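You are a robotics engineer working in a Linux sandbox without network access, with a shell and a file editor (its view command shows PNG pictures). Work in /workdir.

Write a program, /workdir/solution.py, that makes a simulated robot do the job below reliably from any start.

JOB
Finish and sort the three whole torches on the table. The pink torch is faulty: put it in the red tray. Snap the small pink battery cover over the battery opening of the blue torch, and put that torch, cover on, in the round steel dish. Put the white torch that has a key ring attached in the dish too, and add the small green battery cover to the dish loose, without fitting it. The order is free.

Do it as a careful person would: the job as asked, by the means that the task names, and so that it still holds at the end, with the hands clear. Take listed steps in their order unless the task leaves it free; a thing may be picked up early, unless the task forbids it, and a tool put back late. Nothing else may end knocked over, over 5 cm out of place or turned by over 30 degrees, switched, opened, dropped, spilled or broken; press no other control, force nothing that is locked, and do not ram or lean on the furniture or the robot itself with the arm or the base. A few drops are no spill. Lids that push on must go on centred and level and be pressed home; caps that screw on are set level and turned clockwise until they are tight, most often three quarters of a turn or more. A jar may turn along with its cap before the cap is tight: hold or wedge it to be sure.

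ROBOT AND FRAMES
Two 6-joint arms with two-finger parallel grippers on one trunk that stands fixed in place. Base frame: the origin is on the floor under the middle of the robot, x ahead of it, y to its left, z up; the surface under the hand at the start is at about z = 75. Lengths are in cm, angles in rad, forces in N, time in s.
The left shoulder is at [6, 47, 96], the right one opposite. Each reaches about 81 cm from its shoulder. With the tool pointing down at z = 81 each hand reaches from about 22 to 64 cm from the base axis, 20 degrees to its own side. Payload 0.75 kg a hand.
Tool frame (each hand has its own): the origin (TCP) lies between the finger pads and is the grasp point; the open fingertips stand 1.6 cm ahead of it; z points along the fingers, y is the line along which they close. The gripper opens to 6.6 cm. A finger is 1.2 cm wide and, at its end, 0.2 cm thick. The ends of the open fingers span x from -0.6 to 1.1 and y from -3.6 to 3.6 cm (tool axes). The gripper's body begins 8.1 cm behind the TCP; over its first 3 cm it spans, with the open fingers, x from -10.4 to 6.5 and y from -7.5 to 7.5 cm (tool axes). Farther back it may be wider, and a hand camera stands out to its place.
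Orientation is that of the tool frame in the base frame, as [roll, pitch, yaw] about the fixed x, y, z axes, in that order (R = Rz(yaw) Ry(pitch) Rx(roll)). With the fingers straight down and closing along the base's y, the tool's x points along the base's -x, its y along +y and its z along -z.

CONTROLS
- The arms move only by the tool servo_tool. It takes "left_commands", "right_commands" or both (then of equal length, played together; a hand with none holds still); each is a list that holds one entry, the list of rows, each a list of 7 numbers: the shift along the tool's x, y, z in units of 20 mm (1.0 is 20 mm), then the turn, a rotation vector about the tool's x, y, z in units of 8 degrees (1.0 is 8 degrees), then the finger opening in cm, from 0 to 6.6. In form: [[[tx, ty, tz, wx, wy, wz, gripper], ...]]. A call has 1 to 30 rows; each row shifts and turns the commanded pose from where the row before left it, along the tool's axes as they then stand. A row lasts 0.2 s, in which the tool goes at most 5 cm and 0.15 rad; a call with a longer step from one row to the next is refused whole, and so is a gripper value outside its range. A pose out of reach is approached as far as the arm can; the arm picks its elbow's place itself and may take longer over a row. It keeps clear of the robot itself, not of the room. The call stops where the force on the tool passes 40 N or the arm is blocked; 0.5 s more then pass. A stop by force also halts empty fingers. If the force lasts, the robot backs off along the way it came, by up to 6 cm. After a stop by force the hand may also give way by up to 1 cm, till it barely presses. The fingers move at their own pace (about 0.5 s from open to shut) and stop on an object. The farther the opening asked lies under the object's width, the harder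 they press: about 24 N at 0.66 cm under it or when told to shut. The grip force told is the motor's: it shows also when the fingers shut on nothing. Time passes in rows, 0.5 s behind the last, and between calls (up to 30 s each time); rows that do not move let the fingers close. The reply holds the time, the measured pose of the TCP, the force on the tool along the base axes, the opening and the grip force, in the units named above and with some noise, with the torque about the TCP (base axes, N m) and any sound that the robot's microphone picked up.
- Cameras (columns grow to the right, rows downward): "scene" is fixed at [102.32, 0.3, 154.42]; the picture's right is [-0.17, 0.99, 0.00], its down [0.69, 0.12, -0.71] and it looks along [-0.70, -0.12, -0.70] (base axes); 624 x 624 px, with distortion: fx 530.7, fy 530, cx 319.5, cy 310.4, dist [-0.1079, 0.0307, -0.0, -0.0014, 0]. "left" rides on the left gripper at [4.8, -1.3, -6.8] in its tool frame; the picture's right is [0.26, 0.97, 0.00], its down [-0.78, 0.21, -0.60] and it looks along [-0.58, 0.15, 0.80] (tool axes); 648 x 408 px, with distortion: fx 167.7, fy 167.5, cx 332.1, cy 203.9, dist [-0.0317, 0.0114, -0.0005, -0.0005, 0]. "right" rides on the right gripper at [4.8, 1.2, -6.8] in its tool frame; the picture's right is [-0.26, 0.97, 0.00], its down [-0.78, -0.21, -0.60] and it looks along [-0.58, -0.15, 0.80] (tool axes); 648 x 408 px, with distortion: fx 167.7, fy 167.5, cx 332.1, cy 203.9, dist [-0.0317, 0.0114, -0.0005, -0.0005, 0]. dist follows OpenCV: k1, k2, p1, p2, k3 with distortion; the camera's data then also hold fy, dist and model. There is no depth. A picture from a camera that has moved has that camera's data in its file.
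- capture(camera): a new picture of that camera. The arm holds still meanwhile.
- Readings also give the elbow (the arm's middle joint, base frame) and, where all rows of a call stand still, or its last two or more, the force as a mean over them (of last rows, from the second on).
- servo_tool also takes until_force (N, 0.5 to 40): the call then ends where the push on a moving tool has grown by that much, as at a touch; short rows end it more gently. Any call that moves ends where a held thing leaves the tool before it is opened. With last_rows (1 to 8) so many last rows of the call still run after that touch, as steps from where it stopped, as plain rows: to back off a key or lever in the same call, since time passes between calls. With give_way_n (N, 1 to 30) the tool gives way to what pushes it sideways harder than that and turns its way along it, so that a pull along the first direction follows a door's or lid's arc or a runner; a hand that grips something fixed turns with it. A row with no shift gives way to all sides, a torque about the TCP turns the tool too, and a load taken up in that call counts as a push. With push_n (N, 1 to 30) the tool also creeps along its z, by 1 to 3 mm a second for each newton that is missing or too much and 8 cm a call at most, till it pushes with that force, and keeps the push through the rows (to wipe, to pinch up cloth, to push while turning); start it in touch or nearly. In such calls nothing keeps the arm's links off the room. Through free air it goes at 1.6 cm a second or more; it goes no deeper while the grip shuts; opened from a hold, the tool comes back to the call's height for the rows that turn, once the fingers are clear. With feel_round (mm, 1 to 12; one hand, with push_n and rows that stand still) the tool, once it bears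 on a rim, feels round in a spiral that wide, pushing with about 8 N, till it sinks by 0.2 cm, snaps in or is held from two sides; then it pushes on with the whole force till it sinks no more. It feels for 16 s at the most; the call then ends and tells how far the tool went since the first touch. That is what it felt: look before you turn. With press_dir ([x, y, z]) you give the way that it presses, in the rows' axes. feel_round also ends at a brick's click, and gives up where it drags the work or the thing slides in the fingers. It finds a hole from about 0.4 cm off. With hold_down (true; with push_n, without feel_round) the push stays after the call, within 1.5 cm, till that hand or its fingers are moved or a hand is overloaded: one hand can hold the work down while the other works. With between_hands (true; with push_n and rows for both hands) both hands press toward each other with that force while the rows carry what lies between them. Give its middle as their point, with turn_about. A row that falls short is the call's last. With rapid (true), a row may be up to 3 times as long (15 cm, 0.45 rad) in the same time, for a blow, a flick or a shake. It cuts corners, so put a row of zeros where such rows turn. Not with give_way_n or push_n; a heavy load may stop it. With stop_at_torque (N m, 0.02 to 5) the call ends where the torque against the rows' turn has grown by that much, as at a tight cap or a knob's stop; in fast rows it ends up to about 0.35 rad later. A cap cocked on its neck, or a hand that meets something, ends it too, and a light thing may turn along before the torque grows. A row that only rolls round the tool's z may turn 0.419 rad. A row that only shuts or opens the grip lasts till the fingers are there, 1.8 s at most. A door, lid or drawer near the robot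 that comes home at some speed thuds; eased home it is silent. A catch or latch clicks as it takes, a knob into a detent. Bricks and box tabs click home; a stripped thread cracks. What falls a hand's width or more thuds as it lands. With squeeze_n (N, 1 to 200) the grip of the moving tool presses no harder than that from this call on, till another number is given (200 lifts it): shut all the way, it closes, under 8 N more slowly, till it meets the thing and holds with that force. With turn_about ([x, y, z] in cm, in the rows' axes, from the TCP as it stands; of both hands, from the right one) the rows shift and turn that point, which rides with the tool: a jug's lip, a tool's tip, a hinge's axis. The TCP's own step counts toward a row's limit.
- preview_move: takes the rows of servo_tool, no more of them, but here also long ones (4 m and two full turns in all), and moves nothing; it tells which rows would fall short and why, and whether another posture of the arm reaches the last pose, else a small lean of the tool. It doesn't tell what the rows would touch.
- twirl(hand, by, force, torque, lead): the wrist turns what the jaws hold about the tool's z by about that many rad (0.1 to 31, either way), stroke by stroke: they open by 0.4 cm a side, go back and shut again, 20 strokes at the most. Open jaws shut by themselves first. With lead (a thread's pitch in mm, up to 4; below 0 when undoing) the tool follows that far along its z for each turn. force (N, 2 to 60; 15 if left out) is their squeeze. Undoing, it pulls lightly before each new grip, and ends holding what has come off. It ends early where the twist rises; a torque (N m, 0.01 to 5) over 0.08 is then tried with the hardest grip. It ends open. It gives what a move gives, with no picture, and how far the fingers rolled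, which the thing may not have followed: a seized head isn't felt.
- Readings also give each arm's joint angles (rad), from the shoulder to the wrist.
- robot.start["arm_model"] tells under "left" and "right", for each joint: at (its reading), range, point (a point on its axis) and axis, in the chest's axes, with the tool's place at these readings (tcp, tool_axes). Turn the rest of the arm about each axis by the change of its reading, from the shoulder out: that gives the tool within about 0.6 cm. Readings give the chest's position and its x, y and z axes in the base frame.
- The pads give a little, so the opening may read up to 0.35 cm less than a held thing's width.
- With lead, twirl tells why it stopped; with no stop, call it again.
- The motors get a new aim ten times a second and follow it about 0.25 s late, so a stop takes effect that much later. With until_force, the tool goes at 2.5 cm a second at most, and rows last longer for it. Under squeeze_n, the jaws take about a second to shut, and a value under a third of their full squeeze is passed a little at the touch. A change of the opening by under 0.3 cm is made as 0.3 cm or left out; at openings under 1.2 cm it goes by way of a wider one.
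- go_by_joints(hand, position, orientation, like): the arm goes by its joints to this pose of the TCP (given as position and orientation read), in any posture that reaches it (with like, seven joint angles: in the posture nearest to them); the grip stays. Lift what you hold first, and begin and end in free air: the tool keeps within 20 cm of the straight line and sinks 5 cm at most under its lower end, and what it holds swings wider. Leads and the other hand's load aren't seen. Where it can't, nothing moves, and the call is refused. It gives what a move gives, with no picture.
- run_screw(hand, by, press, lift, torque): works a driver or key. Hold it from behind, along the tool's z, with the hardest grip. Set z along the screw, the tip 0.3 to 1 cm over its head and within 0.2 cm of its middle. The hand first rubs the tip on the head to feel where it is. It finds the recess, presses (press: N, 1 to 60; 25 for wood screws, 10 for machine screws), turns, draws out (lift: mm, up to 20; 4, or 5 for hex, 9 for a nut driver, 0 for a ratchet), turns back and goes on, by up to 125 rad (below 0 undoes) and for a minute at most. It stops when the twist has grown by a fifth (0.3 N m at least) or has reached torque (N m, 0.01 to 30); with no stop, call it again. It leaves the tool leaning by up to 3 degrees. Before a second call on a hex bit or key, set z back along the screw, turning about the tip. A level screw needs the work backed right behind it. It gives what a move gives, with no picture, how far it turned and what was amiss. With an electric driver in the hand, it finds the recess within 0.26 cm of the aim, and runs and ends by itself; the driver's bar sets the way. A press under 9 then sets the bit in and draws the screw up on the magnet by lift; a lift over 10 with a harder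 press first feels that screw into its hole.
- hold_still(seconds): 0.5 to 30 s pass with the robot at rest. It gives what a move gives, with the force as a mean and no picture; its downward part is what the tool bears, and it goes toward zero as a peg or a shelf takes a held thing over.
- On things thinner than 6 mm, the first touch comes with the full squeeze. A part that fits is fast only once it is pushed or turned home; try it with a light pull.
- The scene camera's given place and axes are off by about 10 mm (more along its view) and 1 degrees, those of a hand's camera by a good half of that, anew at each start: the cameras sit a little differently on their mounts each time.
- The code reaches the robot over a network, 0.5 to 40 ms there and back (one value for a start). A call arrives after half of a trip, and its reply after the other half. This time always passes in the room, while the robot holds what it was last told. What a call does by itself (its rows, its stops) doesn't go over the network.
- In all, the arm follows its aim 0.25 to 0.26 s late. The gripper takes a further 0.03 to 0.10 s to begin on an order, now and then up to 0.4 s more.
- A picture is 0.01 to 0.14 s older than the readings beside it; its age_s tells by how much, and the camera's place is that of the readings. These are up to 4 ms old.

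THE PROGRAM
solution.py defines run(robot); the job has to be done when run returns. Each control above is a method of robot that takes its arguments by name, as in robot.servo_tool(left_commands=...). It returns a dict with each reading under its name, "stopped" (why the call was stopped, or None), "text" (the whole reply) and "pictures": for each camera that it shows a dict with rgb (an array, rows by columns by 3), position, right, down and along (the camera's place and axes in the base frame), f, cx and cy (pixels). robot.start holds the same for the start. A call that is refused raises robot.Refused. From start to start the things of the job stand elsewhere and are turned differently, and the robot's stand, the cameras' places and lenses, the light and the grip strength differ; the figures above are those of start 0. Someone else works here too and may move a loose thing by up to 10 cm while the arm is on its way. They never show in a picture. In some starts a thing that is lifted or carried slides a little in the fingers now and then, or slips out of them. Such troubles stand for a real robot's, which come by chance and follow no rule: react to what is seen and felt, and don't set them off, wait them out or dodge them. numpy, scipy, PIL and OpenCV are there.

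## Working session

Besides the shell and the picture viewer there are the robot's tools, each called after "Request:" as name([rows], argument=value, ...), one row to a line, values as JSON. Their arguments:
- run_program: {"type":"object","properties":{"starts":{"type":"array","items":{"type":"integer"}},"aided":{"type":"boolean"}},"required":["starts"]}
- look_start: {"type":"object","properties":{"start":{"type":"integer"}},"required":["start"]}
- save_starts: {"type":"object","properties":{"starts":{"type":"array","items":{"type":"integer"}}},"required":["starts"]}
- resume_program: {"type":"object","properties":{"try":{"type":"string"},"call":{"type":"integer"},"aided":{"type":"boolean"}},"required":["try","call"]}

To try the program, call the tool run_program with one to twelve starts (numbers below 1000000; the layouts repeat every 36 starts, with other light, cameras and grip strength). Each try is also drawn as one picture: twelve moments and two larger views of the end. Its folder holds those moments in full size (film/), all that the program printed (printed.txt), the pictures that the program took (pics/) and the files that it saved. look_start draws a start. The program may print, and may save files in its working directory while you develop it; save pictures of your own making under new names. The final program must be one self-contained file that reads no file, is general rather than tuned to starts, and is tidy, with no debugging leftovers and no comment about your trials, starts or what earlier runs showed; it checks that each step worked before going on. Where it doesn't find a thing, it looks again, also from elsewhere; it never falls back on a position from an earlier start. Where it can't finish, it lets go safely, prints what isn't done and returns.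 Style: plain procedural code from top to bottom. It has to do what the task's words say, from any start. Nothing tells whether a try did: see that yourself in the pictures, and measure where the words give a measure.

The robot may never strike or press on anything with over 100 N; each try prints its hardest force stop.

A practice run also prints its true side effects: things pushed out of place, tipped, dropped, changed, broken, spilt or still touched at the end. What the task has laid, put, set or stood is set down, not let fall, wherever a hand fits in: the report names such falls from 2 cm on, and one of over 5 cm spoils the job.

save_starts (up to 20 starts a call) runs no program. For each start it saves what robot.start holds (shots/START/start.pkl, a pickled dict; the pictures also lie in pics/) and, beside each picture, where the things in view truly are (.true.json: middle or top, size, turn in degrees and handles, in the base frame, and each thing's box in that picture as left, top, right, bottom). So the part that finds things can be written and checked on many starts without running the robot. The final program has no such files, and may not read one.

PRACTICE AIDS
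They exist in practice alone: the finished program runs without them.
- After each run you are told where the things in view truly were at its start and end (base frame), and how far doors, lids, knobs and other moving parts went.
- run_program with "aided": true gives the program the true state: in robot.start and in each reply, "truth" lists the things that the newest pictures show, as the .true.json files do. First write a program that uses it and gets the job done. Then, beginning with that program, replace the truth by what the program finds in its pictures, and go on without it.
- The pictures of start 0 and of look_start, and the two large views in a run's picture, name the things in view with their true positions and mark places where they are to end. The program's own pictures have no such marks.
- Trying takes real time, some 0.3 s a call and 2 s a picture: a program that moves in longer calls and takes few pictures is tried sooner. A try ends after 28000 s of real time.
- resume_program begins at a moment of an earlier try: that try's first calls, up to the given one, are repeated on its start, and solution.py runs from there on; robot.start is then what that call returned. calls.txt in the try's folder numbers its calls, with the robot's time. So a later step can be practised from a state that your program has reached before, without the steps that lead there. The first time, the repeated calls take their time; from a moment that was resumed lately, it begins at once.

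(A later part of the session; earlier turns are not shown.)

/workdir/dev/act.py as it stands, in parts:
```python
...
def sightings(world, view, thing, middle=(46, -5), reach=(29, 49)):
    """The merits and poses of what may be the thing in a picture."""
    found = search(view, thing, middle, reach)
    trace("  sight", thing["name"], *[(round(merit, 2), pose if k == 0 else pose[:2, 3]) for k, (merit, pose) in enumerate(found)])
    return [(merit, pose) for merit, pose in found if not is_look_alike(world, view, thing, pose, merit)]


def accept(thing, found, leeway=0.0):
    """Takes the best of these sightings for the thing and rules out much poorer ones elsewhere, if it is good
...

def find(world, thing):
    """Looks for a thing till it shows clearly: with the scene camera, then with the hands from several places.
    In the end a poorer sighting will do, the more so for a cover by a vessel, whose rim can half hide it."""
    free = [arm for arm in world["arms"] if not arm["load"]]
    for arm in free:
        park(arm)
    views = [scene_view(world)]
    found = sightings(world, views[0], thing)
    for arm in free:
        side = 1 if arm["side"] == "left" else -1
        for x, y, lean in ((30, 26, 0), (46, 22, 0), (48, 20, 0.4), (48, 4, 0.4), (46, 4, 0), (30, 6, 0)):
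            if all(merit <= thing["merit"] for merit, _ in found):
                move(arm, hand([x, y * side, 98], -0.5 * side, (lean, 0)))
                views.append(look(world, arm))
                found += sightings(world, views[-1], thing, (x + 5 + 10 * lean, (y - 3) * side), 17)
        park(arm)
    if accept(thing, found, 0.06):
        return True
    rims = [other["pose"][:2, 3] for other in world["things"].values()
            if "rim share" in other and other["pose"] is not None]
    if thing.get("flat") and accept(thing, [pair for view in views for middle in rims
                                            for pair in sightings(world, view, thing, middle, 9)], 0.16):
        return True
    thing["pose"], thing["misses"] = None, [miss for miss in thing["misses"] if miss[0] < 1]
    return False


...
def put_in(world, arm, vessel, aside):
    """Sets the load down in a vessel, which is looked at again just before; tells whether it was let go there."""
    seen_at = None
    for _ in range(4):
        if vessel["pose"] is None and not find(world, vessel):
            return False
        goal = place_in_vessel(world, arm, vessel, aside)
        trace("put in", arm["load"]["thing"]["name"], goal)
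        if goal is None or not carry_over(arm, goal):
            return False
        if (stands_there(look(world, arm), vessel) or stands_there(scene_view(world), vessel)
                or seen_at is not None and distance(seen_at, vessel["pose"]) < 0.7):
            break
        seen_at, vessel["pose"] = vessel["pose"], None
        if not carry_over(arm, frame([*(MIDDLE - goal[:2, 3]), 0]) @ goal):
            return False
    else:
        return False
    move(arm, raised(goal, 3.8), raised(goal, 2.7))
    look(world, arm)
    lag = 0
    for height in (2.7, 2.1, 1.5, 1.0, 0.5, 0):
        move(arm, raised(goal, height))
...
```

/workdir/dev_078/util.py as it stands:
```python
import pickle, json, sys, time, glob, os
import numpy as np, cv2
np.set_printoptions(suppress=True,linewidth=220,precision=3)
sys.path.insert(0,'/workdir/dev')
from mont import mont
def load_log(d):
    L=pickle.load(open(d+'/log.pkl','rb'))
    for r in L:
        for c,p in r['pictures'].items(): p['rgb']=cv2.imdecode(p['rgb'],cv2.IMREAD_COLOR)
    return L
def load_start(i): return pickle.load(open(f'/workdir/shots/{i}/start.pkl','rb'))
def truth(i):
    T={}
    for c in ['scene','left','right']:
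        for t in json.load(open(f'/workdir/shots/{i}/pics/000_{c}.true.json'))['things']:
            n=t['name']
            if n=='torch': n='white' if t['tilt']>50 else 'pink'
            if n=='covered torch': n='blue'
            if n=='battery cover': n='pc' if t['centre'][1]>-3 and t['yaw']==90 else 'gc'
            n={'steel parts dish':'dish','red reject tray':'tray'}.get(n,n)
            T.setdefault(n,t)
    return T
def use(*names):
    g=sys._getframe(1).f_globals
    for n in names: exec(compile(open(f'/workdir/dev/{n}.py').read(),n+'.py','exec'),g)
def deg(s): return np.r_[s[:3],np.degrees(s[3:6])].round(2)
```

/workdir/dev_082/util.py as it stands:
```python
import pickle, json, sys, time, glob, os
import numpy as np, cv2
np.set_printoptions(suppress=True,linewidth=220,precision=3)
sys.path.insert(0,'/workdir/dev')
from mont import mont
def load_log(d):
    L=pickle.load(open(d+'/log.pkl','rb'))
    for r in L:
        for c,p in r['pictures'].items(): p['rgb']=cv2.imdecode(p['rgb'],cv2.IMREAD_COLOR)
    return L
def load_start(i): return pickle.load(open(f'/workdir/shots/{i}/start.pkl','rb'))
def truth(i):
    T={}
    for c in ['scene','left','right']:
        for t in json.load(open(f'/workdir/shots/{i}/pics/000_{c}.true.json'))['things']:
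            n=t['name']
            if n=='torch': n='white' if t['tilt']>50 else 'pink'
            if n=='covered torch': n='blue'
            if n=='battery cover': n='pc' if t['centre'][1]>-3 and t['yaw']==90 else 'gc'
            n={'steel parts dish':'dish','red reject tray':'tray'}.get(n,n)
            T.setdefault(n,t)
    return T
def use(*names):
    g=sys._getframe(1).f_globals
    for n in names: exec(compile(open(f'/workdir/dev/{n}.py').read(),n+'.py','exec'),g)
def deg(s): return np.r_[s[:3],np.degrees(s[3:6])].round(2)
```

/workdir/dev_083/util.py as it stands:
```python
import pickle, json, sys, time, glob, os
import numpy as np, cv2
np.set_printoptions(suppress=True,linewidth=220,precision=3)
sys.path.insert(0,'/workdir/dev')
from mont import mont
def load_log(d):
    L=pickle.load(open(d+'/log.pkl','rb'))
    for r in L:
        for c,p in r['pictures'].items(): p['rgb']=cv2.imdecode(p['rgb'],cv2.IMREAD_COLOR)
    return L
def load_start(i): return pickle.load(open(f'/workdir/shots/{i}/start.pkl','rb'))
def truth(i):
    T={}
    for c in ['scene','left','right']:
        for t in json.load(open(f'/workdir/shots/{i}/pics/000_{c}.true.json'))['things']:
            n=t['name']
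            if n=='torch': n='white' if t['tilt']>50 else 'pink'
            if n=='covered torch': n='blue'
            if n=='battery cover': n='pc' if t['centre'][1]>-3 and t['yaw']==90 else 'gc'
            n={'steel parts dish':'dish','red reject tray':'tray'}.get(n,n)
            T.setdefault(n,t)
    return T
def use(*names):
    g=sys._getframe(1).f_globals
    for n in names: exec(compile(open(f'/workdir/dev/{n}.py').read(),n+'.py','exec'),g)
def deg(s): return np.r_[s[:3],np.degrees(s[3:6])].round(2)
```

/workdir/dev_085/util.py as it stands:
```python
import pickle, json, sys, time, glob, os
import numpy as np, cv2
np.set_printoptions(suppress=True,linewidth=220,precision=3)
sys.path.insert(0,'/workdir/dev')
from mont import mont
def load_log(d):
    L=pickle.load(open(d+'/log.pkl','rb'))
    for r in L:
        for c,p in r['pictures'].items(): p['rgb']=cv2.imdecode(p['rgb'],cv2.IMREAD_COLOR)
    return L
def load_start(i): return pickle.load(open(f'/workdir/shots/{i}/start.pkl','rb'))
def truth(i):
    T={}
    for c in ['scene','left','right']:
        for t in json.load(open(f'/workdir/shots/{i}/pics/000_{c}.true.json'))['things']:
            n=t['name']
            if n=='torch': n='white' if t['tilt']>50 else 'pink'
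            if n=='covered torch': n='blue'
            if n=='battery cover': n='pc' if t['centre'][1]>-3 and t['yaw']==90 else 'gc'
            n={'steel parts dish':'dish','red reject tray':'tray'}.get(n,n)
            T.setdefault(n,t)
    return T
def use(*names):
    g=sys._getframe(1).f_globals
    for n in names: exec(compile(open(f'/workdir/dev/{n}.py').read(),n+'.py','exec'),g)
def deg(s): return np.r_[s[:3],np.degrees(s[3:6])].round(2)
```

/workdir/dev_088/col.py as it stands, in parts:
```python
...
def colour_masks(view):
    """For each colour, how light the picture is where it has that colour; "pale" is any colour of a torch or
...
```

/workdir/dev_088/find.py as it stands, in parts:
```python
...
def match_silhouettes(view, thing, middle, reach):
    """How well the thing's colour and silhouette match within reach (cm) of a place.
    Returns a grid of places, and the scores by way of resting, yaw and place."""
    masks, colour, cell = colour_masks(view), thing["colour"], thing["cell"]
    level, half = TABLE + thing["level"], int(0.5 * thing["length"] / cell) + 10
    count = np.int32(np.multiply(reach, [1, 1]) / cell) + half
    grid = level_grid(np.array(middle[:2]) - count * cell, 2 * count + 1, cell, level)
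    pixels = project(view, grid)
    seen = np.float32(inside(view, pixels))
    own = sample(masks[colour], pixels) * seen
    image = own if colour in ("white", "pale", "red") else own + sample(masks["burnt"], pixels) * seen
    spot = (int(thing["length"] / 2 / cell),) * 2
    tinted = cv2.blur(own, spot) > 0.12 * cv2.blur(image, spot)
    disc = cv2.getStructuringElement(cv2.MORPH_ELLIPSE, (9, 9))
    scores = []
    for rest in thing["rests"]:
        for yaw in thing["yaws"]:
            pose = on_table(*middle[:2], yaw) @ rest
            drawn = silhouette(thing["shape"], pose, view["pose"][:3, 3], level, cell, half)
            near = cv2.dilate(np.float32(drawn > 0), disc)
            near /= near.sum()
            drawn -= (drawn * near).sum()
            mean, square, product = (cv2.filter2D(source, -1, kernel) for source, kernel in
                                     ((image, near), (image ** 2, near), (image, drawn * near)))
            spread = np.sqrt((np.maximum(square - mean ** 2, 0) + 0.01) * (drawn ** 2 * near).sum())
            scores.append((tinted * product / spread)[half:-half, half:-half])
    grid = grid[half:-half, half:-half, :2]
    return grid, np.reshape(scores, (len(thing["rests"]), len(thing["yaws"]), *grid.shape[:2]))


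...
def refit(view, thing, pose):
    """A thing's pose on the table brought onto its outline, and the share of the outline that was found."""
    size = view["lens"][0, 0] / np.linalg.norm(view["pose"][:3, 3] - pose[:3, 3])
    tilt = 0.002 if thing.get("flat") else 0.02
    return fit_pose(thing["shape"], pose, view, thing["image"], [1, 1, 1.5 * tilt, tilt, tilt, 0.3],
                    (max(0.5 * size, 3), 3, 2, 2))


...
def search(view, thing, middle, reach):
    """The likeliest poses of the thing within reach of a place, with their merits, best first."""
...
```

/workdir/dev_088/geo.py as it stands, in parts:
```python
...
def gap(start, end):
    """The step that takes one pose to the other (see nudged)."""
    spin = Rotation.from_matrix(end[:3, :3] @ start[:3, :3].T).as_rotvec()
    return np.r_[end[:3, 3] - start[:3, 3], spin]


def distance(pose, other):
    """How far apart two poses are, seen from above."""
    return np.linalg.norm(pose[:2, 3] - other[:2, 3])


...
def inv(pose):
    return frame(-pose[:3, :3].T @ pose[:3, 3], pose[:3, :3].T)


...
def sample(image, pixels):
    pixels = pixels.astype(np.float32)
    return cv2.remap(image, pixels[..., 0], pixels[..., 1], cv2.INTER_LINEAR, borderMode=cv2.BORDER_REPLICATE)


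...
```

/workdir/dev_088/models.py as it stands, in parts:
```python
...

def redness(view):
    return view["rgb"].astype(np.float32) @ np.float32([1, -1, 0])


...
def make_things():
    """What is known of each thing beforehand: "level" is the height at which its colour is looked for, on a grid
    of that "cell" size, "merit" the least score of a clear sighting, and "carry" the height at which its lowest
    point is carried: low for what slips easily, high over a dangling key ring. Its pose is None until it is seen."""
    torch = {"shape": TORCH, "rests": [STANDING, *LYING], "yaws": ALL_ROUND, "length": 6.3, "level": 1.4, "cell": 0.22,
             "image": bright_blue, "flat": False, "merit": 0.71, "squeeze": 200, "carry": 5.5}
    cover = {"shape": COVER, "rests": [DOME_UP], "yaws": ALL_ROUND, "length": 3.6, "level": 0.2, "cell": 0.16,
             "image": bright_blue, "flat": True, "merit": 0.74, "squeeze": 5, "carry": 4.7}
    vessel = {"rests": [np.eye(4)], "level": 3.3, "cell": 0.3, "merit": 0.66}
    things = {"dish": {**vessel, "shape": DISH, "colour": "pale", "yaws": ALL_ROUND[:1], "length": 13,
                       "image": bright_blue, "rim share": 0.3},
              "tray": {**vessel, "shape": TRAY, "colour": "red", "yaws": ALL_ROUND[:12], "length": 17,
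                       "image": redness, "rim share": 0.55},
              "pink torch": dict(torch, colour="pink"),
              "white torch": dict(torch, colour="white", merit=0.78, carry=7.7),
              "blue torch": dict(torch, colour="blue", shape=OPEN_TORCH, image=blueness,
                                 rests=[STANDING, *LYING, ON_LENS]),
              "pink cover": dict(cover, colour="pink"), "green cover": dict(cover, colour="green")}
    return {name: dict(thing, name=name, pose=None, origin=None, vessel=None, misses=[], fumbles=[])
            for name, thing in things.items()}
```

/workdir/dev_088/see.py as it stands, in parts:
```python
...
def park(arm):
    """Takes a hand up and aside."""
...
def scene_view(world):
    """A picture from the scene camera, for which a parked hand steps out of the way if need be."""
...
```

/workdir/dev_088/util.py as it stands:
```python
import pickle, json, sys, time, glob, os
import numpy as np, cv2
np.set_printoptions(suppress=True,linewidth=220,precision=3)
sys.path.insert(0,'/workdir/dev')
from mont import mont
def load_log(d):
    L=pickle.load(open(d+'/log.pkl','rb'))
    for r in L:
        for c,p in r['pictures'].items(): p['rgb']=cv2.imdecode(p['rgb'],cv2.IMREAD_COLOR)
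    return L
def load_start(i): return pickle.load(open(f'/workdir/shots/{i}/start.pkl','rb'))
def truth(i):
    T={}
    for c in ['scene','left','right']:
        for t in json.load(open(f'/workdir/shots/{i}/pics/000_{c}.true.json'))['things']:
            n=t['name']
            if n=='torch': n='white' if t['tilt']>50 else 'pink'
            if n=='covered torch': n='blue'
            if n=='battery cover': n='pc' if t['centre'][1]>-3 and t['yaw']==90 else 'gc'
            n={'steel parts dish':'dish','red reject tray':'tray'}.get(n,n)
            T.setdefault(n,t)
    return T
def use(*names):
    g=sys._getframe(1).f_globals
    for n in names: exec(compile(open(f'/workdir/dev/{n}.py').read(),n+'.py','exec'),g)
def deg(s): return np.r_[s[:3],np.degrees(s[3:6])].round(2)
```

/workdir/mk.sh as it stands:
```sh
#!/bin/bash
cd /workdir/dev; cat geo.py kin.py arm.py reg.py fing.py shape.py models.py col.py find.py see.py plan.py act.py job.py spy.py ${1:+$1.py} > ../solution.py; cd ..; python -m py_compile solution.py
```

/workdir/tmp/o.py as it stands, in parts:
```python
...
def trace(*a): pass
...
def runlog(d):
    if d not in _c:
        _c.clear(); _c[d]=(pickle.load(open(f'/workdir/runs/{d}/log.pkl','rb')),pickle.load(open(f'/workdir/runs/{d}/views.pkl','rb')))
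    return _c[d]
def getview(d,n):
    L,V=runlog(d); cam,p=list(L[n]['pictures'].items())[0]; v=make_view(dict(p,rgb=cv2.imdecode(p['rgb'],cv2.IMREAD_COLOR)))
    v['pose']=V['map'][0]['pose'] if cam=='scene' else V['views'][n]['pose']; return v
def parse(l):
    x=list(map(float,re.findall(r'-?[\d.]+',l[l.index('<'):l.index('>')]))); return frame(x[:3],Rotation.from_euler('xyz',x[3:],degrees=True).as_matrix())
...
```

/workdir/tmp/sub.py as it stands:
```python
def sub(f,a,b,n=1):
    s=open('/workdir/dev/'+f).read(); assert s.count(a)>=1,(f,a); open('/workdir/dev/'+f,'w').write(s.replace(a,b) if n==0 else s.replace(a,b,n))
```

```bash
cd /workdir && cat > tmp/g.py <<'EOF'
import sys; sys.path.insert(0,'tmp')
from o import *
from multiprocessing import Pool
T=make_things(); g=T['green cover']
def greenness(view): return view["rgb"].astype(np.float32) @ np.float32([-1,2,-1])
g2=dict(g,image=greenness)
d='088_start2045'
for n,mid in((90,(57,17)),(92,(57,17)),(94,(57,1)),(118,(57,17)),(120,(57,17)),(122,(57,1)),(313,(57,17)),(328,(57,1))):
    v=getview(d,n); a=search(v,g,mid,20); colour_masks(v)['burnt']*=0; b=search(v,g2,mid,20)
    print(n,[(round(m,2),p[:2,3].round()) for m,p in a],[(round(m,2),p[:2,3].round()) for m,p in b])
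def one(d):
    out=[]
    try: runlog(d)
    except Exception: return out
    on=False
    for l in open(f'runs/{d}/trace.txt'):
        if ' pick ' in l: on='green cover' in l
        if on and ' near True' in l:
            try: v=getview(d,int(l.split()[0]))
            except Exception: continue
            p=parse(l); a,sa=refit(v,g,p); b,sb=refit(v,g2,p)
            if max(sa,sb)>0.45: out.append((*(inv(a)@b)[:2,3],np.degrees(gap(a,b)[5]),sa,sb))
    return out
ds=[x.split('/')[-1] for x in sorted(glob.glob('runs/08[0-8]_*'))]
with Pool(2) as P: R=np.array(sum(P.map(one,ds),[]))
print(len(R)); print(np.quantile(R,[0,.05,.5,.95,1],axis=0).round(2))
EOF
python tmp/g.py
```

```text
90 [(np.float64(0.66), array([66., 10.])), (np.float64(0.63), array([73., 13.])), (np.float64(0.61), array([60., 15.]))] [(np.float64(0.6), array([73., 13.]))]
92 [(np.float64(0.6), array([73., 12.])), (np.float64(0.56), array([72., 15.]))] [(np.float64(0.64), array([73., 13.])), (np.float64(0.56), array([66.,  8.]))]
94 [(np.float64(0.7), array([73., 15.])), (np.float64(0.62), array([72., 17.]))] []
118 [(np.float64(0.66), array([71., 15.])), (np.float64(0.6), array([72., 13.])), (np.float64(0.57), array([65.,  9.]))] [(np.float64(0.64), array([73., 13.])), (np.float64(0.59), array([73., 13.]))]
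120 [(np.float64(0.64), array([73., 13.])), (np.float64(0.58), array([65.,  9.]))] [(np.float64(0.61), array([74., 13.]))]
122 [(np.float64(0.66), array([73., 15.])), (np.float64(0.59), array([72., 17.]))] []
313 [(np.float64(0.67), array([72., 15.]))] [(np.float64(0.67), array([71., 17.]))]
328 [] []
138
[[-0.15 -0.05 -1.57  0.37  0.63]
 [-0.06 -0.02 -0.36  0.54  0.88]
 [-0.    0.    0.06  0.94  1.  ]
 [ 0.03  0.02  1.27  1.    1.  ]
 [ 0.3   0.13  2.96  1.    1.  ]]
```

```bash
cd /workdir/tmp && cat > ed.py <<'EOF'
from sub import sub
sub('models.py','''def redness(view):''','''def greenness(view):
    return view["rgb"].astype(np.float32) @ np.float32([-1, 2, -1])


def redness(view):''')
sub('models.py','''"pink cover": dict(cover, colour="pink"), "green cover": dict(cover, colour="green")}''','''"pink cover": dict(cover, colour="pink"), "green cover": dict(cover, colour="green", image=greenness)}''')
sub('models.py','"rim share": 0.55','"rim share": 0.47')
sub('models.py','''vessel = {"rests": [np.eye(4)], "level": 3.3, "cell": 0.3, "merit": 0.66}''','''vessel = {"rests": [np.eye(4)], "level": 3.3, "cell": 0.3, "merit": 0.66, "doubted": None}''')
sub('find.py','''image = own if colour in ("white", "pale", "red") else own + sample(masks["burnt"], pixels) * seen''','''image = own + sample(masks["burnt"], pixels) * seen if colour in ("blue", "pink") else own''')
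sub('act.py','''def find(world, thing):
    """Looks for a thing till it shows clearly: with the scene camera, then with the hands from several places.
    In the end a poorer sighting will do, the more so for a cover by a vessel, whose rim can half hide it."""
    free = [arm for arm in world["arms"] if not arm["load"]]
    for arm in free:
        park(arm)
    views = [scene_view(world)]
    found = sightings(world, views[0], thing)
    for arm in free:
''','''def find(world, thing, leeway=0.06):
    """Looks for a thing till it shows clearly: with the scene camera, then, if both hands are free, with each from
    several places. In the end a poorer sighting will do, the more so for a cover that a rim may half hide."""
    free = [arm for arm in world["arms"] if not arm["load"]]
    for arm in free:
        park(arm)
    views = [scene_view(world)]
    found = sightings(world, views[0], thing)
    for arm in free if len(free) == 2 else ():
''')
sub('act.py','''    if accept(thing, found, 0.06):
        return True
    rims''','''    if accept(thing, found, leeway):
        return True
    rims''')
sub('act.py','''    """Sets the load down in a vessel, which is looked at again just before; tells whether it was let go there."""
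    seen_at = None
''','''    """Sets the load down in a vessel, which is looked at again just before; tells whether it was let go there.
    A vessel in doubt is looked for anew, and trusted if it is found at the same place."""
''')
sub('act.py','''                or seen_at is not None and distance(seen_at, vessel["pose"]) < 0.7):
            break
        seen_at, vessel["pose"] = vessel["pose"], None
''','''                or vessel["doubted"] is not None and distance(vessel["doubted"], vessel["pose"]) < 0.7):
            vessel["doubted"] = None
            break
        vessel["doubted"], vessel["pose"] = vessel["pose"], None
''')
sub('job.py','''            find(world, thing)
        if thing["pose"] is None and something_new:''','''            find(world, thing, 0 if something_new else 0.06)
        if thing["pose"] is None and something_new:''')
EOF
python ed.py; cd .. && ./mk.sh; cp -r dev dev_091
```

```text
(no output)
```

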